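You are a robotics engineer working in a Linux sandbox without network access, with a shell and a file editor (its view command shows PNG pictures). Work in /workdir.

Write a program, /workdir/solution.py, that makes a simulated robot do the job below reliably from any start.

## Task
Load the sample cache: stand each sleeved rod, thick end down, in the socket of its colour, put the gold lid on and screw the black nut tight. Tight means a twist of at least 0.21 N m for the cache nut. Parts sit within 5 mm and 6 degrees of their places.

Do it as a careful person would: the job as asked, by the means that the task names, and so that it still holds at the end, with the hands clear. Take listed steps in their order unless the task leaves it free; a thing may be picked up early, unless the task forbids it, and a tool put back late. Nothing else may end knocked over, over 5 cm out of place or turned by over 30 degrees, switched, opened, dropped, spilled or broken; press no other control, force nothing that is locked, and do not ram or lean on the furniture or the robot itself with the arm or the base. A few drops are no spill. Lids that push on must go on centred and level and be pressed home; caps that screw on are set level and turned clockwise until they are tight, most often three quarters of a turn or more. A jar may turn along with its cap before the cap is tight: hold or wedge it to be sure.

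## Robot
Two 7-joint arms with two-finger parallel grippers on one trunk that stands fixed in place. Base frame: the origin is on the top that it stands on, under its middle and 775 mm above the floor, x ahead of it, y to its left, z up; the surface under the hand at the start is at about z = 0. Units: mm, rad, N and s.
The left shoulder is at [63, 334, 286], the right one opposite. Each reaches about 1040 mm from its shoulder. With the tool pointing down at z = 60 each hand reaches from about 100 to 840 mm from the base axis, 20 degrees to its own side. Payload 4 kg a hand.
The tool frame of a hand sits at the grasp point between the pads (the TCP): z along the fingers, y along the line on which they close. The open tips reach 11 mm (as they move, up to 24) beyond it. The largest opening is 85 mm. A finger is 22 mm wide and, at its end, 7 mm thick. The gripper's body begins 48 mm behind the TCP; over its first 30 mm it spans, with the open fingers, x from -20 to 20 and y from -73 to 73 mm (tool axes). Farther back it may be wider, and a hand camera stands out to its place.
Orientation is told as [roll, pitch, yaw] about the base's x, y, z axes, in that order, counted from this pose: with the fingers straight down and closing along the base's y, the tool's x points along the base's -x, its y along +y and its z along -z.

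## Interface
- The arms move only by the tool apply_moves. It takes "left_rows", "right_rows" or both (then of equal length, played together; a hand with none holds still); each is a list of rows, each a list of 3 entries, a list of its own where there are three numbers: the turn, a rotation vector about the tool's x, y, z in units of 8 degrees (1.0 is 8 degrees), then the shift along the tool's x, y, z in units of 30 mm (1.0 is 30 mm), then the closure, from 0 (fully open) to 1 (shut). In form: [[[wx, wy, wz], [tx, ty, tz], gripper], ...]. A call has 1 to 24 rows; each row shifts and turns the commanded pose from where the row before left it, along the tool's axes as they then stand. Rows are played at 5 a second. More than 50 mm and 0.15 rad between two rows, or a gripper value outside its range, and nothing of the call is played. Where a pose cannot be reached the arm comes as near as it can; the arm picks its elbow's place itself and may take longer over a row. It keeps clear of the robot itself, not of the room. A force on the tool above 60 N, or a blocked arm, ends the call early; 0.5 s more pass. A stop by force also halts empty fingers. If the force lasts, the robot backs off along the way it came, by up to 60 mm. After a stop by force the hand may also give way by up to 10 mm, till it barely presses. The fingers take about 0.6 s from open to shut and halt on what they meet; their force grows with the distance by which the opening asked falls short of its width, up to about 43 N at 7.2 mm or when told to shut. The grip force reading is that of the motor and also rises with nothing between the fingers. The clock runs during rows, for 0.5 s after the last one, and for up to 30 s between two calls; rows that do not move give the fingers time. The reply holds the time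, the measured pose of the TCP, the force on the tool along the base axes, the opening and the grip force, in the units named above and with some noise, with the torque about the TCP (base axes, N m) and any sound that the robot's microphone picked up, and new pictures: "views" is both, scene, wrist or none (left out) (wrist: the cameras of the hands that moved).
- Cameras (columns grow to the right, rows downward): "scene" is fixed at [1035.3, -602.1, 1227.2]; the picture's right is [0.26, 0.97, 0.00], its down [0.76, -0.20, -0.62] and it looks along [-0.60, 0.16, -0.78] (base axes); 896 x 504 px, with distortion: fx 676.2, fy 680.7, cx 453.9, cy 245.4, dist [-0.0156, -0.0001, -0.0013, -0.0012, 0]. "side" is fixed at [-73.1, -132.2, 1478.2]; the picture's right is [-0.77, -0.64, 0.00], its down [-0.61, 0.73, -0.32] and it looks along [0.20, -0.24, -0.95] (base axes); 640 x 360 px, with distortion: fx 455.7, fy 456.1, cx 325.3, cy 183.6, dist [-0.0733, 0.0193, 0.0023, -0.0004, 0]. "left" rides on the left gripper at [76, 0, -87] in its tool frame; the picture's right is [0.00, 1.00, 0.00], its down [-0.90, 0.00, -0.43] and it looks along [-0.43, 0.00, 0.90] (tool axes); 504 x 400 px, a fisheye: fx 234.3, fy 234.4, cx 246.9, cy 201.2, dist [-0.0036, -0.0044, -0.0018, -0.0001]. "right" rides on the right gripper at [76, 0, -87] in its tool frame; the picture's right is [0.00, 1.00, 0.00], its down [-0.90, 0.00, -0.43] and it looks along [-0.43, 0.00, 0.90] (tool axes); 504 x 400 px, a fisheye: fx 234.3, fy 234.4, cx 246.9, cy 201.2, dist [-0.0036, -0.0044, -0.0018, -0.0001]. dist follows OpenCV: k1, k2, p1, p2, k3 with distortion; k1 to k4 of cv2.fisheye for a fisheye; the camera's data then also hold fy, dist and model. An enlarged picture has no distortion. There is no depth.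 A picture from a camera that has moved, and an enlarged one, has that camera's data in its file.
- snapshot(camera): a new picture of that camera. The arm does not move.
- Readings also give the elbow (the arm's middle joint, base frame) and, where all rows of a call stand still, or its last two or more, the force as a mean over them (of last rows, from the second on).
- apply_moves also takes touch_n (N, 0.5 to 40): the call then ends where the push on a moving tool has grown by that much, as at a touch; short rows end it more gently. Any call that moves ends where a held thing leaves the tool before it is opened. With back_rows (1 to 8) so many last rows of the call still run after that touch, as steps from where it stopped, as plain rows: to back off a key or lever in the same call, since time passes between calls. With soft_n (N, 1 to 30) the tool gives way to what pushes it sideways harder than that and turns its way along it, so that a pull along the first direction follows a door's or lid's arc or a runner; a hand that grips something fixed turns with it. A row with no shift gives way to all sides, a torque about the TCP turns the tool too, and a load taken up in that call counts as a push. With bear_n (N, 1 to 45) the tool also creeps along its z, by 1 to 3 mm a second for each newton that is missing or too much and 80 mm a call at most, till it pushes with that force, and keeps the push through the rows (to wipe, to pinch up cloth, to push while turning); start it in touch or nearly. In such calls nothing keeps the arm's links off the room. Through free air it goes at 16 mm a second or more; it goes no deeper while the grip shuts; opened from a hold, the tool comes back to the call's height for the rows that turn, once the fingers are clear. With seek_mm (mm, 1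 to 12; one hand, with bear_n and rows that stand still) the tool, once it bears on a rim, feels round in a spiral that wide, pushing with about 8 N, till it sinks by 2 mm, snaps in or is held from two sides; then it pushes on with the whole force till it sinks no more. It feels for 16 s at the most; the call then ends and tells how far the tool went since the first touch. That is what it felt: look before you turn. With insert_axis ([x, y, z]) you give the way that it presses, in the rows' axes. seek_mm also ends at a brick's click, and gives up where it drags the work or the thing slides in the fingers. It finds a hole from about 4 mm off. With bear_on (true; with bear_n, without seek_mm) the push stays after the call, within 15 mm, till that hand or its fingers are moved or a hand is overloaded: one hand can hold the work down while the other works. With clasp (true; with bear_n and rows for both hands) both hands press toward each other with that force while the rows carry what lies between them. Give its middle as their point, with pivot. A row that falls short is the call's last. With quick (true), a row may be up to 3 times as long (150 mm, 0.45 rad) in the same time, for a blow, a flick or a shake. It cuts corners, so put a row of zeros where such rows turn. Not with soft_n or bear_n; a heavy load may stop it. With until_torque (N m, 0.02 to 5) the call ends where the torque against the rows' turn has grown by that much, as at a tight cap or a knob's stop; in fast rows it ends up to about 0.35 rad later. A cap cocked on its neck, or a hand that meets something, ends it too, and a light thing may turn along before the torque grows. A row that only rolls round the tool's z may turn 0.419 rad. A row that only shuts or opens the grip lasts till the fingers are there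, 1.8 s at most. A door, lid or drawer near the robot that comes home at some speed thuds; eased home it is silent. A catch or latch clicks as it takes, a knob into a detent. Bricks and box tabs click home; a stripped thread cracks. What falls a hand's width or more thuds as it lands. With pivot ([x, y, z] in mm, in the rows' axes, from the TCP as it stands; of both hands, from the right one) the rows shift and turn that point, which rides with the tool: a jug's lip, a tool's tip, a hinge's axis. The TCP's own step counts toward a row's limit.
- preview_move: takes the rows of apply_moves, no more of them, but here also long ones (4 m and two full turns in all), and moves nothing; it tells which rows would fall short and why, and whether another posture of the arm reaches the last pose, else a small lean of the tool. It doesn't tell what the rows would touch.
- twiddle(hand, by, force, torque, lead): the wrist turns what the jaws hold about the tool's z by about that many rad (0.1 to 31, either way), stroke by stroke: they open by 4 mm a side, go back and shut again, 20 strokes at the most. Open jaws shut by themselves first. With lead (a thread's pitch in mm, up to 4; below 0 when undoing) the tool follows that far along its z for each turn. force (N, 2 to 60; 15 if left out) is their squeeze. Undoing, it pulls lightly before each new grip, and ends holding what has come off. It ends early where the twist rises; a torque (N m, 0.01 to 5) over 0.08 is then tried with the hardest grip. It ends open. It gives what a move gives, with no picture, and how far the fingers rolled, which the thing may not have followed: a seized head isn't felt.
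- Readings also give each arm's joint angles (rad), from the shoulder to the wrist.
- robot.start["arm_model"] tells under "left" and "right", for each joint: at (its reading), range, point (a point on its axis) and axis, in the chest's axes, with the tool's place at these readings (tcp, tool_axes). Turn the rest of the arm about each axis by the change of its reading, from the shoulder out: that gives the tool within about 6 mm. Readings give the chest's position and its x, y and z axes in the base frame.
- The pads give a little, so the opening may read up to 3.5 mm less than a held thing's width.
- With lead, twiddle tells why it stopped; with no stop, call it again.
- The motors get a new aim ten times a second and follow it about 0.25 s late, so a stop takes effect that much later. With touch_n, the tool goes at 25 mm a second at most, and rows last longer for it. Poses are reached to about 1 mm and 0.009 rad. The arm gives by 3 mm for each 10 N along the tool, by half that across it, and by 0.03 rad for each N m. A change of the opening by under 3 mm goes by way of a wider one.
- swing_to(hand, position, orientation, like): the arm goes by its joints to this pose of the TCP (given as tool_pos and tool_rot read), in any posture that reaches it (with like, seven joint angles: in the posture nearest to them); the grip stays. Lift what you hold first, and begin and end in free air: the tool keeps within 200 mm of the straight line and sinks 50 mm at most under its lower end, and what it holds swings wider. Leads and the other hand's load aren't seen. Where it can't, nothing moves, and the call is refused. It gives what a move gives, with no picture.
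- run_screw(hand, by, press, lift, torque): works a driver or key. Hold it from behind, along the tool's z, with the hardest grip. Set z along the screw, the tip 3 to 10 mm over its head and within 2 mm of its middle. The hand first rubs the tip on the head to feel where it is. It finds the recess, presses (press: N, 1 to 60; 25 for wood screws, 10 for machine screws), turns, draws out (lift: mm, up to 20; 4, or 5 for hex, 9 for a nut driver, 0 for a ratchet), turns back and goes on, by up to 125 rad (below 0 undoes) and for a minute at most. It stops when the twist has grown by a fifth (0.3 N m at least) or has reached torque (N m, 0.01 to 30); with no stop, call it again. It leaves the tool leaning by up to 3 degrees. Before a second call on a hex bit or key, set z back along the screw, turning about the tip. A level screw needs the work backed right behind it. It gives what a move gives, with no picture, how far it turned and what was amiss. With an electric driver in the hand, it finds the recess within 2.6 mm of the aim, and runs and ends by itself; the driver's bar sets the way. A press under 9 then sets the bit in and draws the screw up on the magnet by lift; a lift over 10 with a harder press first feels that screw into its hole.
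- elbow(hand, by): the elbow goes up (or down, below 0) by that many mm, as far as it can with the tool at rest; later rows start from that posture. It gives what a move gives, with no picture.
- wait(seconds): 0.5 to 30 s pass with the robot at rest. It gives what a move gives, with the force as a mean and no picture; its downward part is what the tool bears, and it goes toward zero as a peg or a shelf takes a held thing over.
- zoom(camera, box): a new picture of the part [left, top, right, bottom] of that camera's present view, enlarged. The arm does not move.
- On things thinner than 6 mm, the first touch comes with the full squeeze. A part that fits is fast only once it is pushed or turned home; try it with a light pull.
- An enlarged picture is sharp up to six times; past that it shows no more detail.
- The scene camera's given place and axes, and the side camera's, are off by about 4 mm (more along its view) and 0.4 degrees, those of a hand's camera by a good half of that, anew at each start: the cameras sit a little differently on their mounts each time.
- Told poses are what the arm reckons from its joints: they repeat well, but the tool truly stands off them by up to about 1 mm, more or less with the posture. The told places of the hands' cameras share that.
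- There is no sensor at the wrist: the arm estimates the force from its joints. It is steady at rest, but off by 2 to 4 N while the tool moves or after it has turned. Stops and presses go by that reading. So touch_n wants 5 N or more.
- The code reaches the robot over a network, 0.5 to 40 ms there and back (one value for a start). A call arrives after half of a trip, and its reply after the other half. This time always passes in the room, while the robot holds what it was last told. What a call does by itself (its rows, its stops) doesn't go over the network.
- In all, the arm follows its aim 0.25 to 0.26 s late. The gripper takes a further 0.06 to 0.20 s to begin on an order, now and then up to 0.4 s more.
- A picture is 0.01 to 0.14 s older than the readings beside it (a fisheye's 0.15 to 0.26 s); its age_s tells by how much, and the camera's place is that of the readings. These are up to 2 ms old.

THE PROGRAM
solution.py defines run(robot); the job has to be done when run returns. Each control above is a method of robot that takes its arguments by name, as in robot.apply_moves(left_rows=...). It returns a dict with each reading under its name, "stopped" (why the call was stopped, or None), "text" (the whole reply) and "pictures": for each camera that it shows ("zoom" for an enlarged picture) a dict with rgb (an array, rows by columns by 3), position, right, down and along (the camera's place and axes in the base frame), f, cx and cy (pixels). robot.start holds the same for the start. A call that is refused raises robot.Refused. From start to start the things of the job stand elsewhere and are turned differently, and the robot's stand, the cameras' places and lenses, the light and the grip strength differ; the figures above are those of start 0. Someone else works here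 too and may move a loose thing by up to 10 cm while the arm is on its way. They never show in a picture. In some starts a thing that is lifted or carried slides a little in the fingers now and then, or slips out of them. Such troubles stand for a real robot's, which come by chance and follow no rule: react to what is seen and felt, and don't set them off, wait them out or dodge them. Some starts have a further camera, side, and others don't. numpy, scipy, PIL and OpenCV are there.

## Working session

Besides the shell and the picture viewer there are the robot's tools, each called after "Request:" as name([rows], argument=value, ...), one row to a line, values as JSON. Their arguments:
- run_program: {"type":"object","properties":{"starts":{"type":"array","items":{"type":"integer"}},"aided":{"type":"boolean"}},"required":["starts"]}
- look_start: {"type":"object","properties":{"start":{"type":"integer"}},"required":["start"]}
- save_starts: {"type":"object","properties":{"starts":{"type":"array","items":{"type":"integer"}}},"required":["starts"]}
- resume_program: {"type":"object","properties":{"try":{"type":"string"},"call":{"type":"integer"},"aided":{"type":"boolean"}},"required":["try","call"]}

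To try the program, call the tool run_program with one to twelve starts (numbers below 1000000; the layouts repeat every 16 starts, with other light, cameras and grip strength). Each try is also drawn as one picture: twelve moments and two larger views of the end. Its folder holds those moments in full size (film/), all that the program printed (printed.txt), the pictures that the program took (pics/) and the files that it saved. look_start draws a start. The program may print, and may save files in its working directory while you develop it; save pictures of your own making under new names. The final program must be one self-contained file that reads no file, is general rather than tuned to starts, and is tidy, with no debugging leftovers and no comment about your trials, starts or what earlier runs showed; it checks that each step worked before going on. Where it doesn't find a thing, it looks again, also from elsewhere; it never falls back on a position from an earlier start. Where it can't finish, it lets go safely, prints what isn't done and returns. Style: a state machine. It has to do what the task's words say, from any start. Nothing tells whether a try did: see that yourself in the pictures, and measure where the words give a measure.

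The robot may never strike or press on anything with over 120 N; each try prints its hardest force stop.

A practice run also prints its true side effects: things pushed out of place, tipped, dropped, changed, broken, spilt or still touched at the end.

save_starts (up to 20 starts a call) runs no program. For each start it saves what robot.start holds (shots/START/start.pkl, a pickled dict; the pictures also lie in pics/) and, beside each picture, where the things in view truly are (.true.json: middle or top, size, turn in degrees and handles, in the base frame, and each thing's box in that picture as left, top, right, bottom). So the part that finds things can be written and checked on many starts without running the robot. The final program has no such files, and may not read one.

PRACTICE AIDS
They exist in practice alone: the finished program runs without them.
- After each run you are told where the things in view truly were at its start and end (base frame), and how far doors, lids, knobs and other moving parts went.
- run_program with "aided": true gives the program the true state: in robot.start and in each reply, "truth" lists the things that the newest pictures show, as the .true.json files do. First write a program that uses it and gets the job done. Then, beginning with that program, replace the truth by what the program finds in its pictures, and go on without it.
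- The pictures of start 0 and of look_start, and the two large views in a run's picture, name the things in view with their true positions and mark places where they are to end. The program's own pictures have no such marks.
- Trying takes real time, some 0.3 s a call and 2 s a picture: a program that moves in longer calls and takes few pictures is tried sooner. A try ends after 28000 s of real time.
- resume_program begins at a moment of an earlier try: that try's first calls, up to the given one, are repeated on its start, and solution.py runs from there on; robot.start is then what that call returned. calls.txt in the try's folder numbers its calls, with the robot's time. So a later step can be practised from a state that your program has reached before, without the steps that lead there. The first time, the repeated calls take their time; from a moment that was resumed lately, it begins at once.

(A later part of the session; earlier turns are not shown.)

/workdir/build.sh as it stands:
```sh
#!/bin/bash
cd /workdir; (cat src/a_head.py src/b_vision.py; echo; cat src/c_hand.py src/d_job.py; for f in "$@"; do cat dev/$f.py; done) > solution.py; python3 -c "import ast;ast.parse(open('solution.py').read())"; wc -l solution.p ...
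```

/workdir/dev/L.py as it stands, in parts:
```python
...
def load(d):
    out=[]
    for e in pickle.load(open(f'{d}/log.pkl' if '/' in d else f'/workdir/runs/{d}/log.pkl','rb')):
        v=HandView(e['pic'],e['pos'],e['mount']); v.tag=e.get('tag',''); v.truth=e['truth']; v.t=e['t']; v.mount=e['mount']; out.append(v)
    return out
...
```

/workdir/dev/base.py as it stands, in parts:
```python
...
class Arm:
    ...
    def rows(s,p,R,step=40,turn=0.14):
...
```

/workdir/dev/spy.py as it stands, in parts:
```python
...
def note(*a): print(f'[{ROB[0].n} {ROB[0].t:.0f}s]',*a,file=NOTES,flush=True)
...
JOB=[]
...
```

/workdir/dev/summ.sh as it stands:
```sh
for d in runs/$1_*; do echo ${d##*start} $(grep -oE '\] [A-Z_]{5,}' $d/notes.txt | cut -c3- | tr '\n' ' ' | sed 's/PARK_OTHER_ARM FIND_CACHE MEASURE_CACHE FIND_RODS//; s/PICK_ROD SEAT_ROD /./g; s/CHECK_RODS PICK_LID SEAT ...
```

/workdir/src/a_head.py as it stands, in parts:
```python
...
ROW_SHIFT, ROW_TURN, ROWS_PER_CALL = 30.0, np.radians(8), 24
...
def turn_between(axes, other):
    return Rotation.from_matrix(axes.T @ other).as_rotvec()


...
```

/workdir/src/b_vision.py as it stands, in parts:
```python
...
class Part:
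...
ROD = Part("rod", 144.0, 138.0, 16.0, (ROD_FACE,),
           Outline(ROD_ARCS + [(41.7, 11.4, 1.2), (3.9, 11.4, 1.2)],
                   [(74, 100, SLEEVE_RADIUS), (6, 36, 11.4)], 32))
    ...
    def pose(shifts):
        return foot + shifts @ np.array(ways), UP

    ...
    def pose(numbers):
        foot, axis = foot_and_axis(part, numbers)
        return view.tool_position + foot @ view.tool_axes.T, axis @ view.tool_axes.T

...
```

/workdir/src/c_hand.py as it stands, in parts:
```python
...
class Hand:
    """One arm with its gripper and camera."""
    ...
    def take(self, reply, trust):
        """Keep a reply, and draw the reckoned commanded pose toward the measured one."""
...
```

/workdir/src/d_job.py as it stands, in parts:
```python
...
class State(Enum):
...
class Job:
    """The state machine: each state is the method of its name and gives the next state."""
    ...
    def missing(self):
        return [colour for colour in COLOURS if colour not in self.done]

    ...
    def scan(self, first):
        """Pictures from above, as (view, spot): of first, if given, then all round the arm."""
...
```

Request:
run_program(starts=[44,45,46,47,48,49,50,51,52,53,54,55])

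```text
start 44: the program ran to its end; ended at 454 s after 201 calls; force stops 0; side effects: none; picture: runs/014_start44/film.png
truly, at the start (base frame, mm): sleeved rod middle [495.0, -329.0, 80.0], turned 146.0 degrees; sleeved rod middle [481.0, -387.0, 80.0], turned -164.0 degrees; sleeved rod middle [510.0, -271.0, 80.0], turned 96.0 degrees; sleeved rod middle [437.0, -315.0, 80.0], turned -54.0 degrees; sleeved rod middle [467.0, -446.0, 80.0], turned -114.0 degrees; sleeved rod middle [408.0, -431.0, 80.0], turned 46.0 degrees; cache lid middle [2.0, -797.0, 14.0], turned -8.0 degrees; cache nut middle [148.0, -792.0, 9.0], turned -44.0 degrees; weighing cup middle [480.0, -560.0, 40.0], turned -90.0 degrees; bench scale middle [510.0, -730.0, 9.0], turned -90.0 degrees; soil cup middle [620.0, -550.0, 48.0], turned -90.0 degrees; bench scale tare button middle [424.0, -785.0, 19.0], slid to -0.0 (shut 0.0, open 2.0); rod rack middle [459.0, -351.0, 21.0], turned -104.0 degrees; soil tamper middle [240.0, -220.0, 68.0], turned -90.0 degrees; jar lid middle [758.0, -565.0, 89.0], turned -78.0 degrees; jar lid middle [750.0, -470.0, 89.0], turned -86.0 degrees
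truly, at the end (base frame, mm): sleeved rod middle [85.0, -685.0, 90.0], turned 56.0 degrees; sleeved rod middle [119.0, -665.0, 90.0], turned 174.0 degrees; sleeved rod middle [120.0, -625.0, 90.0], turned -62.0 degrees; sleeved rod middle [85.0, -605.0, 90.0], turned -147.0 degrees; sleeved rod middle [51.0, -625.0, 90.0], turned -128.0 degrees; sleeved rod middle [50.0, -665.0, 90.0], turned -88.0 degrees; cache lid middle [84.0, -645.0, 169.0], turned 26.0 degrees; cache nut middle [85.0, -645.0, 190.0], turned -93.0 degrees; sample cache middle [85.0, -645.0, 98.0], turned -90.0 degrees
truly, parts that move: bench scale tare button slides from 0 (shut) to 2 (open) mm: -0 at the start, -0 to -0 on the way, -0 at the end
The cache is loaded and shut.

start 45: the program ran to its end; ended at 474 s after 204 calls; force stops 0; side effects: none; picture: runs/014_start45/film.png
truly, at the start (base frame, mm): sleeved rod middle [448.0, -291.0, 80.0], turned -178.0 degrees; sleeved rod middle [471.0, -346.0, 80.0], turned -128.0 degrees; sleeved rod middle [426.0, -235.0, 80.0], turned 132.0 degrees; sleeved rod middle [393.0, -313.0, 80.0], turned -18.0 degrees; sleeved rod middle [493.0, -402.0, 80.0], turned -78.0 degrees; sleeved rod middle [437.0, -424.0, 80.0], turned 82.0 degrees; cache lid middle [19.0, -800.0, 14.0], turned -109.0 degrees; cache nut middle [159.0, -801.0, 9.0], turned 157.0 degrees; weighing cup middle [480.0, -560.0, 40.0], turned -90.0 degrees; soil tamper middle [240.0, -220.0, 68.0], turned -90.0 degrees; rod rack middle [432.0, -330.0, 21.0], turned -68.0 degrees; soil cup middle [620.0, -550.0, 48.0], turned -90.0 degrees; bench scale middle [510.0, -730.0, 9.0], turned -90.0 degrees; bench scale tare button middle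 [424.0, -785.0, 19.0], slid to -0.0 (shut 0.0, open 2.0); soil scoop middle [610.0, -350.0, 21.0], turned -90.0 degrees; sample cache middle [85.0, -645.0, 98.0], turned -90.0 degrees
truly, at the end (base frame, mm): sleeved rod middle [85.0, -685.0, 90.0], turned 86.0 degrees; sleeved rod middle [120.0, -665.0, 90.0], turned -156.0 degrees; sleeved rod middle [120.0, -625.0, 90.0], turned -33.0 degrees; sleeved rod middle [85.0, -605.0, 90.0], turned -111.0 degrees; sleeved rod middle [51.0, -625.0, 90.0], turned -99.0 degrees; sleeved rod middle [50.0, -665.0, 90.0], turned -54.0 degrees; cache lid middle [85.0, -645.0, 169.0], turned -78.0 degrees; cache nut middle [85.0, -645.0, 190.0], turned 110.0 degrees; sample cache middle [85.0, -645.0, 98.0], turned -90.0 degrees
truly, parts that move: bench scale tare button slides from 0 (shut) to 2 (open) mm: -0 at the start, -0 to -0 on the way, -0 at the end
The cache is loaded and shut.

start 46: the program ran to its end; ended at 467 s after 205 calls; force stops 0; side effects: none; picture: runs/014_start46/film.png
truly, at the start (base frame, mm): sleeved rod middle [501.0, -337.0, 80.0], turned 151.0 degrees; sleeved rod middle [491.0, -396.0, 80.0], turned -159.0 degrees; sleeved rod middle [510.0, -277.0, 80.0], turned 101.0 degrees; sleeved rod middle [441.0, -327.0, 80.0], turned -49.0 degrees; sleeved rod middle [482.0, -455.0, 80.0], turned -109.0 degrees; sleeved rod middle [422.0, -446.0, 80.0], turned 51.0 degrees; cache lid middle [11.0, -835.0, 14.0], turned -49.0 degrees; cache nut middle [158.0, -773.0, 9.0], turned 39.0 degrees; weighing cup middle [480.0, -560.0, 40.0], turned -90.0 degrees; soil tamper middle [240.0, -220.0, 68.0], turned -90.0 degrees; soil cup middle [620.0, -550.0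, 48.0], turned -90.0 degrees; rod rack middle [466.0, -362.0, 21.0], turned -99.0 degrees; bench scale middle [510.0, -730.0, 9.0], turned -90.0 degrees; bench scale tare button middle [424.0, -785.0, 19.0], slid to -0.0 (shut 0.0, open 2.0)
truly, at the end (base frame, mm): sleeved rod middle [85.0, -685.0, 90.0], turned 62.0 degrees; sleeved rod middle [119.0, -665.0, 90.0], turned 179.0 degrees; sleeved rod middle [119.0, -625.0, 90.0], turned -56.0 degrees; sleeved rod middle [85.0, -605.0, 90.0], turned -138.0 degrees; sleeved rod middle [51.0, -625.0, 90.0], turned -123.0 degrees; sleeved rod middle [50.0, -665.0, 90.0], turned -81.0 degrees; cache lid middle [85.0, -645.0, 169.0], turned -46.0 degrees; cache nut middle [85.0, -645.0, 190.0], turned -13.0 degrees; sample cache middle [85.0, -645.0, 98.0], turned -90.0 degrees
truly, parts that move: bench scale tare button slides from 0 (shut) to 2 (open) mm: -0 at the start, -0 to -0 on the way, -0 at the end
The cache is loaded and shut.

start 47: the program ran to its end; ended at 463 s after 203 calls; force stops 0; side effects: none; picture: runs/014_start47/film.png
truly, at the start (base frame, mm): sleeved rod middle [438.0, -222.0, 80.0], turned 178.0 degrees; sleeved rod middle [457.0, -279.0, 80.0], turned -132.0 degrees; sleeved rod middle [419.0, -165.0, 80.0], turned 128.0 degrees; sleeved rod middle [381.0, -241.0, 80.0], turned -22.0 degrees; sleeved rod middle [476.0, -336.0, 80.0], turned -82.0 degrees; sleeved rod middle [419.0, -355.0, 80.0], turned 78.0 degrees; cache lid middle [3.0, -835.0, 14.0], turned 159.0 degrees; cache nut middle [145.0, -783.0, 9.0], turned 55.0 degrees; weighing cup middle [480.0, -560.0, 40.0], turned -90.0 degrees; soil cup middle [620.0, -550.0, 48.0],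 turned -90.0 degrees; rod rack middle [419.0, -260.0, 21.0], turned -72.0 degrees; soil scoop middle [610.0, -350.0, 21.0], turned -90.0 degrees; jar lid middle [750.0, -470.0, 89.0], turned -86.0 degrees; jar lid middle [758.0, -565.0, 89.0], turned -78.0 degrees; jar lid middle [758.0, -375.0, 89.0], turned -94.0 degrees; soil tamper middle [240.0, -220.0, 68.0], turned -90.0 degrees
truly, at the end (base frame, mm): sleeved rod middle [85.0, -685.0, 90.0], turned 72.0 degrees; sleeved rod middle [119.0, -665.0, 90.0], turned -169.0 degrees; sleeved rod middle [120.0, -625.0, 90.0], turned -47.0 degrees; sleeved rod middle [85.0, -605.0, 90.0], turned -127.0 degrees; sleeved rod middle [50.0, -625.0, 90.0], turned -112.0 degrees; sleeved rod middle [50.0, -665.0, 90.0], turned -68.0 degrees; cache lid middle [85.0, -645.0, 169.0], turned -173.0 degrees; cache nut middle [85.0, -645.0, 190.0], turned 6.0 degrees; sample cache middle [85.0, -645.0, 98.0], turned -90.0 degrees; tote lid middle [901.0, 192.0, 123.0], turned -84.0 degrees; tote lid middle [902.0, 197.0, 110.0], turned -84.0 degrees
truly, parts that move: bench scale tare button slides from 0 (shut) to 2 (open) mm: -0 at the start, -0 to -0 on the way, -0 at the end
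The cache is loaded and shut.

start 48: the program ran to its end; ended at 445 s after 192 calls; force stops 0; side effects: none; picture: runs/014_start48/film.png
truly, at the start (base frame, mm): sleeved rod middle [460.0, -321.0, 80.0], turned 166.0 degrees; sleeved rod middle [466.0, -380.0, 80.0], turned -144.0 degrees; sleeved rod middle [454.0, -261.0, 80.0], turned 116.0 degrees; sleeved rod middle [400.0, -327.0, 80.0], turned -34.0 degrees; sleeved rod middle [472.0, -440.0, 80.0], turned -94.0 degrees; sleeved rod middle [413.0, -446.0, 80.0], turned 66.0 degrees; cache lid middle [20.0, -835.0, 14.0], turned -84.0 degrees; cache nut middle [121.0, -804.0, 9.0], turned 122.0 degrees; weighing cup middle [480.0, -560.0, 40.0], turned -90.0 degrees; bench scale middle [510.0, -730.0, 9.0], turned -90.0 degrees; soil cup middle [620.0, -550.0, 48.0], turned -90.0 degrees; bench scale tare button middle [424.0, -785.0, 19.0], slid to -0.0 (shut 0.0, open 2.0); rod rack middle [433.0, -354.0, 21.0], turned -84.0 degrees; jar lid middle [758.0, -565.0, 89.0], turned -78.0 degrees; jar lid middle [750.0, -470.0, 89.0], turned -86.0 degrees; sample jar middle [758.0, -565.0, 47.0], turned -78.0 degrees
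truly, at the end (base frame, mm): sleeved rod middle [85.0, -685.0, 90.0], turned 75.0 degrees; sleeved rod middle [119.0, -665.0, 90.0], turned -167.0 degrees; sleeved rod middle [120.0, -625.0, 90.0], turned -44.0 degrees; sleeved rod middle [85.0, -605.0, 90.0], turned -124.0 degrees; sleeved rod middle [50.0, -625.0, 90.0], turned -109.0 degrees; sleeved rod middle [51.0, -665.0, 90.0], turned -66.0 degrees; cache lid middle [84.0, -644.0, 169.0], turned -62.0 degrees; cache nut middle [85.0, -645.0, 190.0], turned 88.0 degrees; sample cache middle [85.0, -645.0, 98.0], turned -90.0 degrees; tote lid middle [901.0, 191.0, 123.0], turned -84.0 degrees; tote lid middle [902.0, 197.0, 110.0], turned -84.0 degrees
truly, parts that move: bench scale tare button slides from 0 (shut) to 2 (open) mm: -0 at the start, -0 to -0 on the way, -0 at the end
The cache is loaded and shut.

start 49: the program ran to its end; ended at 454 s after 197 calls; force stops 0; side effects: none; picture: runs/014_start49/film.png
truly, at the start (base frame, mm): sleeved rod middle [496.0, -257.0, 80.0], turned 143.0 degrees; sleeved rod middle [478.0, -315.0, 80.0], turned -167.0 degrees; sleeved rod middle [513.0, -200.0, 80.0], turned 93.0 degrees; sleeved rod middle [438.0, -240.0, 80.0], turned -57.0 degrees; sleeved rod middle [461.0, -372.0, 80.0], turned -117.0 degrees; sleeved rod middle [404.0, -355.0, 80.0], turned 43.0 degrees; cache lid middle [34.0, -836.0, 14.0], turned 104.0 degrees; cache nut middle [148.0, -756.0, 9.0], turned -169.0 degrees; weighing cup middle [480.0, -560.0, 40.0], turned -90.0 degrees; soil cup middle [620.0, -550.0, 48.0], turned -90.0 degrees; rod rack middle [458.0, -277.0, 21.0], turned -107.0 degrees; jar lid middle [750.0, -280.0, 89.0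], turned -102.0 degrees; bench scale middle [510.0, -730.0, 9.0], turned -90.0 degrees; sample jar middle [750.0, -280.0, 47.0], turned -102.0 degrees; bench scale tare button middle [424.0, -785.0, 19.0], slid to -0.0 (shut 0.0, open 2.0); soil scoop middle [610.0, -350.0, 21.0], turned -90.0 degrees
truly, at the end (base frame, mm): sleeved rod middle [85.0, -685.0, 90.0], turned 45.0 degrees; sleeved rod middle [120.0, -665.0, 90.0], turned 160.0 degrees; sleeved rod middle [120.0, -625.0, 90.0], turned -71.0 degrees; sleeved rod middle [85.0, -605.0, 90.0], turned -160.0 degrees; sleeved rod middle [51.0, -625.0, 90.0], turned -141.0 degrees; sleeved rod middle [50.0, -664.0, 90.0], turned -102.0 degrees; cache lid middle [85.0, -645.0, 169.0], turned 118.0 degrees; cache nut middle [85.0, -645.0, 190.0], turned 135.0 degrees; sample cache middle [85.0, -645.0, 98.0], turned -90.0 degrees; tote lid middle [901.0, 192.0, 123.0], turned -84.0 degrees; tote lid middle [902.0, 197.0, 110.0], turned -84.0 degrees; stock tote middle [902.0, 197.0, 52.0], turned -84.0 degrees
truly, parts that move: bench scale tare button slides from 0 (shut) to 2 (open) mm: -0 at the start, -0 to -0 on the way, -0 at the end
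The cache is loaded and shut.

start 50: the program ran to its end; ended at 464 s after 209 calls; force stops 0; side effects: none; picture: runs/014_start50/film.png
truly, at the start (base frame, mm): sleeved rod middle [501.0, -301.0, 80.0], turned 156.0 degrees; sleeved rod middle [497.0, -360.0, 80.0], turned -154.0 degrees; sleeved rod middle [505.0, -241.0, 80.0], turned 106.0 degrees; sleeved rod middle [441.0, -297.0, 80.0], turned -44.0 degrees; sleeved rod middle [493.0, -420.0, 80.0], turned -104.0 degrees; sleeved rod middle [433.0, -417.0, 80.0], turned 56.0 degrees; cache lid middle [36.0, -797.0, 14.0], turned -99.0 degrees; cache nut middle [144.0, -781.0, 9.0], turned -123.0 degrees; weighing cup middle [480.0, -560.0, 40.0], turned -90.0 degrees; rod rack middle [469.0, -329.0, 21.0], turned -94.0 degrees; soil cup middle [620.0, -550.0, 48.0], turned -90.0 degrees; soil scoop middle [610.0, -350.0, 21.0], turned -90.0 degrees; soil tamper middle [240.0, -220.0, 68.0], turned -90.0 degrees; jar lid middle [750.0, -470.0, 89.0], turned -86.0 degrees; bench scale middle [510.0, -730.0, 9.0], turned -90.0 degrees; jar lid middle [758.0, -565.0, 89.0], turned -78.0 degrees
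truly, at the end (base frame, mm): sleeved rod middle [86.0, -685.0, 90.0], turned 63.0 degrees; sleeved rod middle [120.0, -665.0, 90.0], turned -179.0 degrees; sleeved rod middle [120.0, -625.0, 90.0], turned -55.0 degrees; sleeved rod middle [85.0, -605.0, 90.0], turned -138.0 degrees; sleeved rod middle [50.0, -625.0, 90.0], turned -122.0 degrees; sleeved rod middle [51.0, -665.0, 90.0], turned -81.0 degrees; cache lid middle [85.0, -646.0, 169.0], turned -76.0 degrees; cache nut middle [85.0, -645.0, 190.0], turned -173.0 degrees; sample cache middle [85.0, -645.0, 98.0], turned -90.0 degrees; tote lid middle [901.0, 192.0, 123.0], turned -84.0 degrees; tote lid middle [902.0, 197.0, 110.0], turned -84.0 degrees
truly, parts that move: bench scale tare button slides from 0 (shut) to 2 (open) mm: -0 at the start, -0 to -0 on the way, -0 at the end
The cache is loaded and shut.

start 51: the program ran to its end; ended at 458 s after 198 calls; force stops 0; side effects: none; picture: runs/014_start51/film.png
truly, at the start (base frame, mm): sleeved rod middle [423.0, -219.0, 80.0], turned -178.0 degrees; sleeved rod middle [445.0, -275.0, 80.0], turned -128.0 degrees; sleeved rod middle [400.0, -163.0, 80.0], turned 132.0 degrees; sleeved rod middle [367.0, -242.0, 80.0], turned -18.0 degrees; sleeved rod middle [468.0, -330.0, 80.0], turned -78.0 degrees; sleeved rod middle [412.0, -353.0, 80.0], turned 82.0 degrees; cache lid middle [-14.0, -835.0, 14.0], turned -145.0 degrees; cache nut middle [117.0, -809.0, 9.0], turned 169.0 degrees; weighing cup middle [480.0, -560.0, 40.0], turned -90.0 degrees; soil cup middle [620.0, -550.0, 48.0], turned -90.0 degrees; rod rack middle [406.0, -258.0, 21.0], turned -68.0 degrees; soil scoop middle [610.0, -350.0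, 21.0], turned -90.0 degrees; soil tamper middle [240.0, -220.0, 68.0], turned -90.0 degrees; jar lid middle [750.0, -470.0, 89.0], turned -86.0 degrees; jar lid middle [758.0, -375.0, 89.0], turned -94.0 degrees; jar lid middle [758.0, -565.0, 89.0], turned -78.0 degrees
truly, at the end (base frame, mm): sleeved rod middle [85.0, -685.0, 90.0], turned 75.0 degrees; sleeved rod middle [120.0, -665.0, 90.0], turned -166.0 degrees; sleeved rod middle [120.0, -625.0, 90.0], turned -44.0 degrees; sleeved rod middle [85.0, -605.0, 90.0], turned -124.0 degrees; sleeved rod middle [51.0, -625.0, 90.0], turned -108.0 degrees; sleeved rod middle [51.0, -665.0, 90.0], turned -65.0 degrees; cache lid middle [85.0, -645.0, 169.0], turned -109.0 degrees; cache nut middle [85.0, -645.0, 190.0], turned 133.0 degrees; sample cache middle [85.0, -645.0, 98.0], turned -90.0 degrees; tote lid middle [901.0, 192.0, 123.0], turned -84.0 degrees; tote lid middle [902.0, 197.0, 110.0], turned -84.0 degrees
truly, parts that move: bench scale tare button slides from 0 (shut) to 2 (open) mm: -0 at the start, -0 to -0 on the way, -0 at the end
The cache is loaded and shut.

start 52: the program ran to its end; ended at 467 s after 208 calls; force stops 0; side effects: none; picture: runs/014_start52/film.png
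truly, at the start (base frame, mm): sleeved rod middle [420.0, -236.0, 80.0], turned 177.0 degrees; sleeved rod middle [437.0, -293.0, 80.0], turned -133.0 degrees; sleeved rod middle [403.0, -178.0, 80.0], turned 127.0 degrees; sleeved rod middle [363.0, -253.0, 80.0], turned -23.0 degrees; sleeved rod middle [455.0, -351.0, 80.0], turned -83.0 degrees; sleeved rod middle [397.0, -368.0, 80.0], turned 77.0 degrees; cache lid middle [39.0, -815.0, 14.0], turned 3.0 degrees; cache nut middle [153.0, -840.0, 9.0], turned -144.0 degrees; weighing cup middle [480.0, -560.0, 40.0], turned -90.0 degrees; bench scale middle [510.0, -730.0, 9.0], turned -90.0 degrees; bench scale tare button middle [424.0, -785.0, 19.0], slid to -0.0 (shut 0.0, open 2.0); soil cup middle [620.0, -550.0, 48.0], turned -90.0 degrees; jar lid middle [750.0, -280.0, 89.0], turned -102.0 degrees; rod rack middle [400.0, -273.0, 21.0], turned -73.0 degrees; jar lid middle [758.0, -565.0, 89.0], turned -78.0 degrees; sample jar middle [750.0, -280.0, 47.0], turned -102.0 degrees
truly, at the end (base frame, mm): sleeved rod middle [85.0, -685.0, 90.0], turned 72.0 degrees; sleeved rod middle [119.0, -665.0, 90.0], turned -168.0 degrees; sleeved rod middle [120.0, -625.0, 90.0], turned -47.0 degrees; sleeved rod middle [85.0, -605.0, 90.0], turned -132.0 degrees; sleeved rod middle [51.0, -625.0, 90.0], turned -111.0 degrees; sleeved rod middle [51.0, -665.0, 90.0], turned -68.0 degrees; cache lid middle [85.0, -645.0, 169.0], turned 27.0 degrees; cache nut middle [85.0, -645.0, 190.0], turned 174.0 degrees; sample cache middle [85.0, -645.0, 98.0], turned -90.0 degrees; tote lid middle [901.0, 192.0, 123.0], turned -84.0 degrees; tote lid middle [902.0, 197.0, 110.0], turned -84.0 degrees
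truly, parts that move: bench scale tare button slides from 0 (shut) to 2 (open) mm: -0 at the start, -0 to -0 on the way, -0 at the end
The cache is loaded and shut.

start 53: the program ran to its end; ended at 480 s after 211 calls; force stops 0; side effects: none; picture: runs/014_start53/film.png
truly, at the start (base frame, mm): sleeved rod middle [478.0, -210.0, 80.0], turned 156.0 degrees; sleeved rod middle [474.0, -270.0, 80.0], turned -154.0 degrees; sleeved rod middle [483.0, -151.0, 80.0], turned 106.0 degrees; sleeved rod middle [418.0, -206.0, 80.0], turned -44.0 degrees; sleeved rod middle [470.0, -330.0, 80.0], turned -104.0 degrees; sleeved rod middle [410.0, -326.0, 80.0], turned 56.0 degrees; cache lid middle [33.0, -724.0, 14.0], turned -89.0 degrees; cache nut middle [148.0, -682.0, 9.0], turned -89.0 degrees; weighing cup middle [480.0, -460.0, 40.0], turned -90.0 degrees; bench scale tare button middle [424.0, -685.0, 19.0], slid to -0.0 (shut 0.0, open 2.0); bench scale middle [510.0, -630.0, 9.0], turned -90.0 degrees; soil cup middle [620.0, -450.0, 48.0], turned -90.0 degrees; rod rack middle [446.0, -238.0, 21.0], turned -94.0 degrees; soil tamper middle [240.0, -120.0, 68.0], turned -90.0 degrees; sample cache middle [85.0, -545.0, 98.0], turned -90.0 degrees; jar lid middle [750.0, -180.0, 89.0], turned -102.0 degrees
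truly, at the end (base frame, mm): sleeved rod middle [85.0, -585.0, 90.0], turned 48.0 degrees; sleeved rod middle [120.0, -565.0, 90.0], turned 163.0 degrees; sleeved rod middle [120.0, -525.0, 90.0], turned -67.0 degrees; sleeved rod middle [85.0, -505.0, 90.0], turned -153.0 degrees; sleeved rod middle [51.0, -525.0, 90.0], turned -131.0 degrees; sleeved rod middle [50.0, -565.0, 90.0], turned -90.0 degrees; cache lid middle [85.0, -545.0, 169.0], turned -60.0 degrees; cache nut middle [85.0, -545.0, 190.0], turned -133.0 degrees; sample cache middle [85.0, -545.0, 98.0], turned -90.0 degrees; tote lid middle [901.0, 292.0, 123.0], turned -84.0 degrees; tote lid middle [902.0, 297.0, 110.0], turned -84.0 degrees
truly, parts that move: bench scale tare button slides from 0 (shut) to 2 (open) mm: -0 at the start, -0 to -0 on the way, -0 at the end
The cache is loaded and shut.

start 54: the program ran to its end; ended at 466 s after 207 calls; force stops 0; side effects: none; picture: runs/014_start54/film.png
truly, at the start (base frame, mm): sleeved rod middle [465.0, -319.0, 80.0], turned -177.0 degrees; sleeved rod middle [488.0, -374.0, 80.0], turned -127.0 degrees; sleeved rod middle [441.0, -264.0, 80.0], turned 133.0 degrees; sleeved rod middle [409.0, -342.0, 80.0], turned -17.0 degrees; sleeved rod middle [511.0, -429.0, 80.0], turned -77.0 degrees; sleeved rod middle [456.0, -453.0, 80.0], turned 83.0 degrees; cache lid middle [-11.0, -822.0, 14.0], turned 154.0 degrees; cache nut middle [102.0, -805.0, 9.0], turned 170.0 degrees; weighing cup middle [480.0, -560.0, 40.0], turned -90.0 degrees; rod rack middle [449.0, -358.0, 21.0], turned -67.0 degrees; soil cup middle [620.0, -550.0, 48.0], turned -90.0 degrees; soil scoop middle [610.0, -350.0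, 21.0], turned -90.0 degrees; soil tamper middle [240.0, -220.0, 68.0], turned -90.0 degrees; jar lid middle [750.0, -470.0, 89.0], turned -86.0 degrees; jar lid middle [758.0, -375.0, 89.0], turned -94.0 degrees; bench scale middle [510.0, -730.0, 9.0], turned -90.0 degrees
truly, at the end (base frame, mm): sleeved rod middle [85.0, -685.0, 90.0], turned 91.0 degrees; sleeved rod middle [120.0, -665.0, 90.0], turned -149.0 degrees; sleeved rod middle [120.0, -625.0, 90.0], turned -27.0 degrees; sleeved rod middle [85.0, -605.0, 90.0], turned -105.0 degrees; sleeved rod middle [51.0, -624.0, 90.0], turned -94.0 degrees; sleeved rod middle [50.0, -665.0, 90.0], turned -51.0 degrees; cache lid middle [85.0, -645.0, 169.0], turned -169.0 degrees; cache nut middle [85.0, -645.0, 190.0], turned 138.0 degrees; sample cache middle [85.0, -645.0, 98.0], turned -90.0 degrees; tote lid middle [901.0, 191.0, 123.0], turned -84.0 degrees; tote lid middle [902.0, 197.0, 110.0], turned -84.0 degrees
truly, parts that move: bench scale tare button slides from 0 (shut) to 2 (open) mm: -0 at the start, -0 to -0 on the way, -0 at the end
The cache is loaded and shut.

start 55: the program ran to its end; ended at 456 s after 200 calls; force stops 0; side effects: none; picture: runs/014_start55/film.png
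truly, at the start (base frame, mm): sleeved rod middle [462.0, -260.0, 80.0], turned 172.0 degrees; sleeved rod middle [475.0, -319.0, 80.0], turned -138.0 degrees; sleeved rod middle [450.0, -201.0, 80.0], turned 122.0 degrees; sleeved rod middle [404.0, -272.0, 80.0], turned -28.0 degrees; sleeved rod middle [487.0, -378.0, 80.0], turned -88.0 degrees; sleeved rod middle [428.0, -390.0, 80.0], turned 72.0 degrees; cache lid middle [25.0, -807.0, 14.0], turned 47.0 degrees; cache nut middle [151.0, -791.0, 9.0], turned 112.0 degrees; weighing cup middle [480.0, -560.0, 40.0], turned -90.0 degrees; soil cup middle [620.0, -550.0, 48.0], turned -90.0 degrees; bench scale middle [510.0, -730.0, 9.0], turned -90.0 degrees; bench scale tare button middle [424.0, -785.0, 19.0], slid to -0.0 (shut 0.0, open 2.0); jar lid middle [758.0, -565.0, 89.0], turned -78.0 degrees; jar lid middle [750.0, -470.0, 89.0], turned -86.0 degrees; sample jar middle [758.0, -565.0, 47.0], turned -78.0 degrees; rod rack middle [439.0, -296.0, 21.0], turned -78.0 degrees
truly, at the end (base frame, mm): sleeved rod middle [85.0, -685.0, 90.0], turned 72.0 degrees; sleeved rod middle [119.0, -665.0, 90.0], turned -170.0 degrees; sleeved rod middle [120.0, -625.0, 90.0], turned -47.0 degrees; sleeved rod middle [85.0, -605.0, 90.0], turned -128.0 degrees; sleeved rod middle [51.0, -625.0, 90.0], turned -112.0 degrees; sleeved rod middle [50.0, -665.0, 90.0], turned -69.0 degrees; cache lid middle [86.0, -646.0, 169.0], turned 72.0 degrees; cache nut middle [85.0, -645.0, 190.0], turned 64.0 degrees; sample cache middle [85.0, -645.0, 98.0], turned -90.0 degrees; tote lid middle [901.0, 191.0, 123.0], turned -84.0 degrees; tote lid middle [902.0, 197.0, 110.0], turned -84.0 degrees
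truly, parts that move: bench scale tare button slides from 0 (shut) to 2 (open) mm: -0 at the start, -0 to -0 on the way, -0 at the end
The cache is loaded and shut.
```

```bash
cd /workdir && bash dev/summ.sh 014
```

```text
44 ......L N | lows 8 seek 0 | 154.7 190.48 190.13 182.71 | 37.6 TTT 3 3
45 ......L N | lows 9 seek 1 | 154.17 191.44 191. 183.13 | 38.1 TTT 3 8
46 ......CHECK_RODS PICK_LID PICK_LID SEAT_LID N | lows 8 seek 0 | 154.76 189. 189.51 181.87 | 38.1 TTT 3 4
47 ......L N | lows 8 seek 0 | 155.16 189.62 189.06 182.18 | 38.1 TTF 9
48 ......L N | lows 8 seek 0 | 155.58 189.6 189.56 182.15 | 37.6 TTT 3 3
49 ......L N | lows 8 seek 0 | 155.44 190.29 189.76 182.23 | 38.1 TTF 3
50 ......L N | lows 8 seek 0 | 154.11 189.94 189.56 182.19 | 38.2 TTT 4 4
51 ......L N | lows 8 seek 0 | 155.24 189.98 189.99 182.32 | 38.1 TTF 3
52 ......L N | lows 8 seek 0 | 155.2 190.05 189.56 182.33 | 38.1 TTT 5 4
53 ......L N | lows 8 seek 0 | 155.55 190.9 190.09 182.92 | 37.9 TTF 3
54 ......L N | lows 8 seek 0 | 154.9 190.01 190.58 182.63 | 38.1 TTF 3
55 ......L N | lows 8 seek 0 | 154.43 189.45 189.24 182.23 | 38.1 TTT 3 6
```

View /workdir/runs/014_start44/film.png

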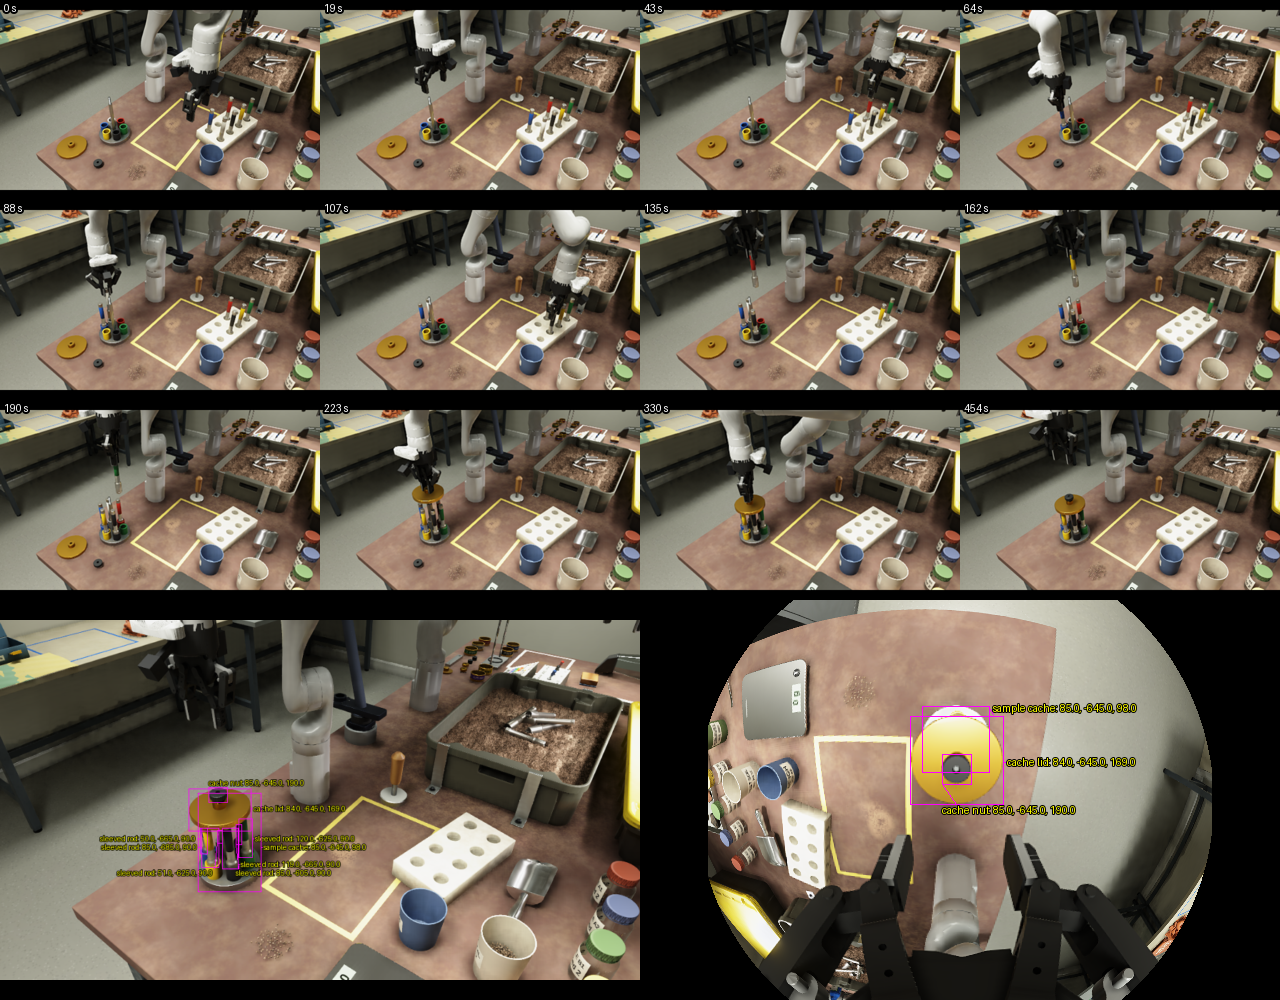

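```bash
cd /workdir && python3 - <<'E'
import pickle,json,glob,numpy as np
s=pickle.load(open('shots/0/start.pkl','rb'))
m=s['arm_model']['right']
for k in m: print(k,np.round(m[k],2).tolist())
for n in range(16):
    t=json.load(open(glob.glob(f'shots/{n}/pics/*scene.true.json')[0]))
    t=t if isinstance(t,list) else t.get('things',t)
    s=pickle.load(open(f'shots/{n}/start.pkl','rb'))
    print(n,[(x.get('middle') or x.get('pos')) for x in t if 'rack' in x['name']],s['right_tool_pos'])
print(t[0])
E
grep -h -i -E "sound|thud|click" runs/01[2-4]*/trace.txt | sed 's/.*\] //' | sort | uniq -c | sort -rn | head; sed -n 155,160p runs/013_start32/calls.txt | cut -c1-200
```

```text
at [-0.05, 0.03, 0.37, 1.74, -0.01, 1.37, -2.72]
range [[-3.05, 3.05], [-2.2, 2.2], [-3.05, 3.05], [0.03, 2.53], [-3.05, 3.05], [-2.04, 2.04], [-3.05, 3.05]]
point [[60.0, -330.0, -128.3], [59.7, -335.4, 0.0], [66.0, -342.1, 210.3], [75.1, -336.5, 420.5], [263.9, -414.5, 378.7], [358.6, -457.0, 357.5], [358.7, -456.8, 190.0]]
axis [[0.0, 0.0, 1.0], [0.05, 1.0, 0.0], [-0.03, 0.0, -1.0], [0.41, 0.91, -0.01], [-0.89, 0.4, 0.2], [0.41, 0.91, 0.0], [-0.0, -0.0, 1.0]]
155 219.7 s apply_moves
156 220.8 s apply_moves
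157 222.6 s apply_moves
158 223.5 s apply_moves
159 225.4 s apply_moves
160 227.1 s apply_movesTraceback (most recent call last):
  File "<stdin>", line 4, in <module>
    return _wrapfunc(a, 'round', decimals=decimals, out=out)
    return _wrapit(obj, method, *args, **kwds)
    result = getattr(arr, method)(*args, **kwds)
numpy._core._exceptions._UFuncOutputCastingError: Cannot cast ufunc 'multiply' output from dtype('float64') to dtype('bool') with casting rule 'same_kind'
```

```bash
cd /workdir && python3 - <<'E'
import pickle,json,glob,numpy as np
s=pickle.load(open('shots/0/start.pkl','rb'))
m=s['arm_model']['right']
print({k:m[k] for k in list(m)[4:]})
for n in range(16):
    t=json.load(open(glob.glob(f'shots/{n}/pics/*scene.true.json')[0]))
    t=t if isinstance(t,list) else t.get('things',t)
    s=pickle.load(open(f'shots/{n}/start.pkl','rb'))
    print(n,[(x.get('middle') or x.get('pos')) for x in t if 'rack' in x['name']],s['right_tool_pos'])
print(t[0])
E

```

```text
{'slides': [False, False, False, False, False, False, False], 'tcp': [358.8, -456.7, 48.0], 'tool_axes': [[-1.0, 0.0003, -0.0002], [0.0003, 1.0, 0.0003], [0.0002, 0.0003, -1.0]]}
0 [None] [358.7, -456.9, 333.5]
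1 [None] [465.0, -511.5, 357.1]
2 [None] [394.2, -505.6, 346.6]
3 [None] [382.1, -497.4, 308.2]
4 [] [460.3, -595.0, 255.3]
5 [None] [434.7, -590.2, 314.2]
6 [None] [351.5, -519.1, 346.7]
7 [None] [473.1, -512.7, 263.6]
8 [None] [454.3, -508.1, 303.1]
9 [None] [422.6, -655.0, 285.4]
10 [None] [373.1, -559.6, 362.1]
11 [None] [422.8, -622.1, 280.3]
12 [None] [426.5, -620.4, 277.0]
13 [None] [428.0, -619.0, 296.1]
14 [None] [456.4, -587.9, 283.0]
15 [None] [414.5, -567.6, 325.1]
{'name': 'sleeved rod', 'centre': [438.0, -222.0, 80.0], 'size': [23.0, 23.0, 144.0], 'yaw': 178.0, 'tilt': 0, 'foot_top_z': [8.0, 152.0], 'box': [383, 387, 402, 422]}
```

```bash
cd /workdir && cat > dev/inj.py <<'E'

# ======== drop injection (development only)
POSES={0:[358.7,-456.9,333.5],1:[465.0,-511.5,357.1],2:[394.2,-505.6,346.6],3:[382.1,-497.4,308.2],4:[460.3,-595.0,255.3],5:[434.7,-590.2,314.2],6:[351.5,-519.1,346.7],7:[473.1,-512.7,263.6],8:[454.3,-508.1,303.1],9:[422.6,-655.0,285.4],10:[373.1,-559.6,362.1],11:[422.8,-622.1,280.3],12:[426.5,-620.4,277.0],13:[428.0,-619.0,296.1],14:[456.4,-587.9,283.0],15:[414.5,-567.6,325.1]}
TODO=[]
def cond(j,sc,pose,prev):
    name,nth,phase,val=sc
    if j.held is None or j.held.name!=name or (name=='rod' and 6-len(j.missing())!=nth): return False
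    p=pose[0]; p0=j.taken_at[0]
    if phase=='lift': return p[2]-p0[2]>val
    if phase=='carry': return np.linalg.norm((p-p0)[:2])>val
    if phase=='down': return np.linalg.norm((p-j.cache.foot)[:2])<50 and p[2]<val and p[2]<prev[0][2]-1
_play=Hand.play
def play(self,poses,**o):
    j=JOB[0]
    for sc in TODO:
        ks=[k for k,p in enumerate(poses[:19]) if self.side=='right' and cond(j,sc,p,poses[k-1] if k else self.aim)]
        if ks:
            k=ks[0]; TODO.remove(sc); rows=[]; poses=(poses+poses[-1:]*3)[:k+3]; poses+=poses[-1:]*2
            for i,(position,axes) in enumerate(poses):
                before,frame=self.aim
                rows.append([(turn_between(frame,axes)/ROW_TURN).tolist(),(frame.T@(position-before)/ROW_SHIFT).tolist(),1-(j.held.width+8)/85 if i>=k else 1.0]); self.aim=(position,axes)
            r=self.robot.apply_moves(right_rows=rows)
            note('INJECT',sc,r['right_tool_pos'],[l for l in r['text'].split('\n') if 'hud' in l])
            r=dict(self.robot.apply_moves(right_rows=[[[0,0,0],[0,0,0],1.0]]*2)); r['stopped']='the held thing left the tool'
            return self.take(r,1.0)
    return _play(self,poses,**o)
Hand.play=play
def truth(robot,what):
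    seen={}
    for cam in ('scene','right'):
        for t in robot.snapshot(camera=cam).get('truth') or []:
            if what in t['name'] and 'rack' not in t['name'] and 'jar' not in t['name'] and 'tote' not in t['name']: seen[str(t['centre'])]=(t['yaw'],t.get('tilt'))
    note('TRUTH',{k:v for k,v in seen.items() if what!='rod' or not (k.endswith(' 80.0]') or k.endswith(' 90.0]'))})
_back_off=Job.back_off
def back_off(self):
    was=self.held; r=_back_off(self)
    if was and not self.held:
        self.robot.wait(seconds=3); truth(self.robot,was.name)
        if was is ROD and SCAN_ONLY:
            for i,(v,s) in enumerate(self.scan(None)): pass
            truth(self.robot,'rod'); return State.END
    return r
Job.back_off=back_off
_next=Job.next_step
def next_step(self):
    s=_next(self)
    return State.WITHDRAW if not TODO and s.name==STOP[0] else s
Job.next_step=next_step
STOP=['']
_run=run
def run(robot):
    n=min(POSES,key=lambda k:np.linalg.norm(np.subtract(POSES[k],robot.start['right_tool_pos'])))
    TODO.extend(SCEN[n]); print('scenario',n,SCEN[n])
    STOP[0]={'rod':'PICK_LID','lid':'PICK_NUT','nut':''}[SCEN[n][-1][0]]
    _run(robot)
E
cat > dev/sc1.py <<'E'
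SCAN_ONLY=True
Job.MOST_VISITS=3
SCEN={0:[('rod',0,'lift',10)],1:[('rod',0,'lift',60)],2:[('rod',1,'lift',140)],3:[('rod',0,'carry',10)],4:[('rod',0,'carry',100)],5:[('rod',1,'carry',200)],
6:[('rod',2,'carry',300)],7:[('rod',1,'down',330)],
8:[('lid',0,'lift',150),('nut',0,'lift',100)],9:[('lid',0,'carry',10),('nut',0,'carry',10)],10:[('lid',0,'down',250),('nut',0,'down',250)],11:[('nut',0,'carry',70)]}
E
./build.sh spy inj sc1
```

```text
1182 solution.py
```

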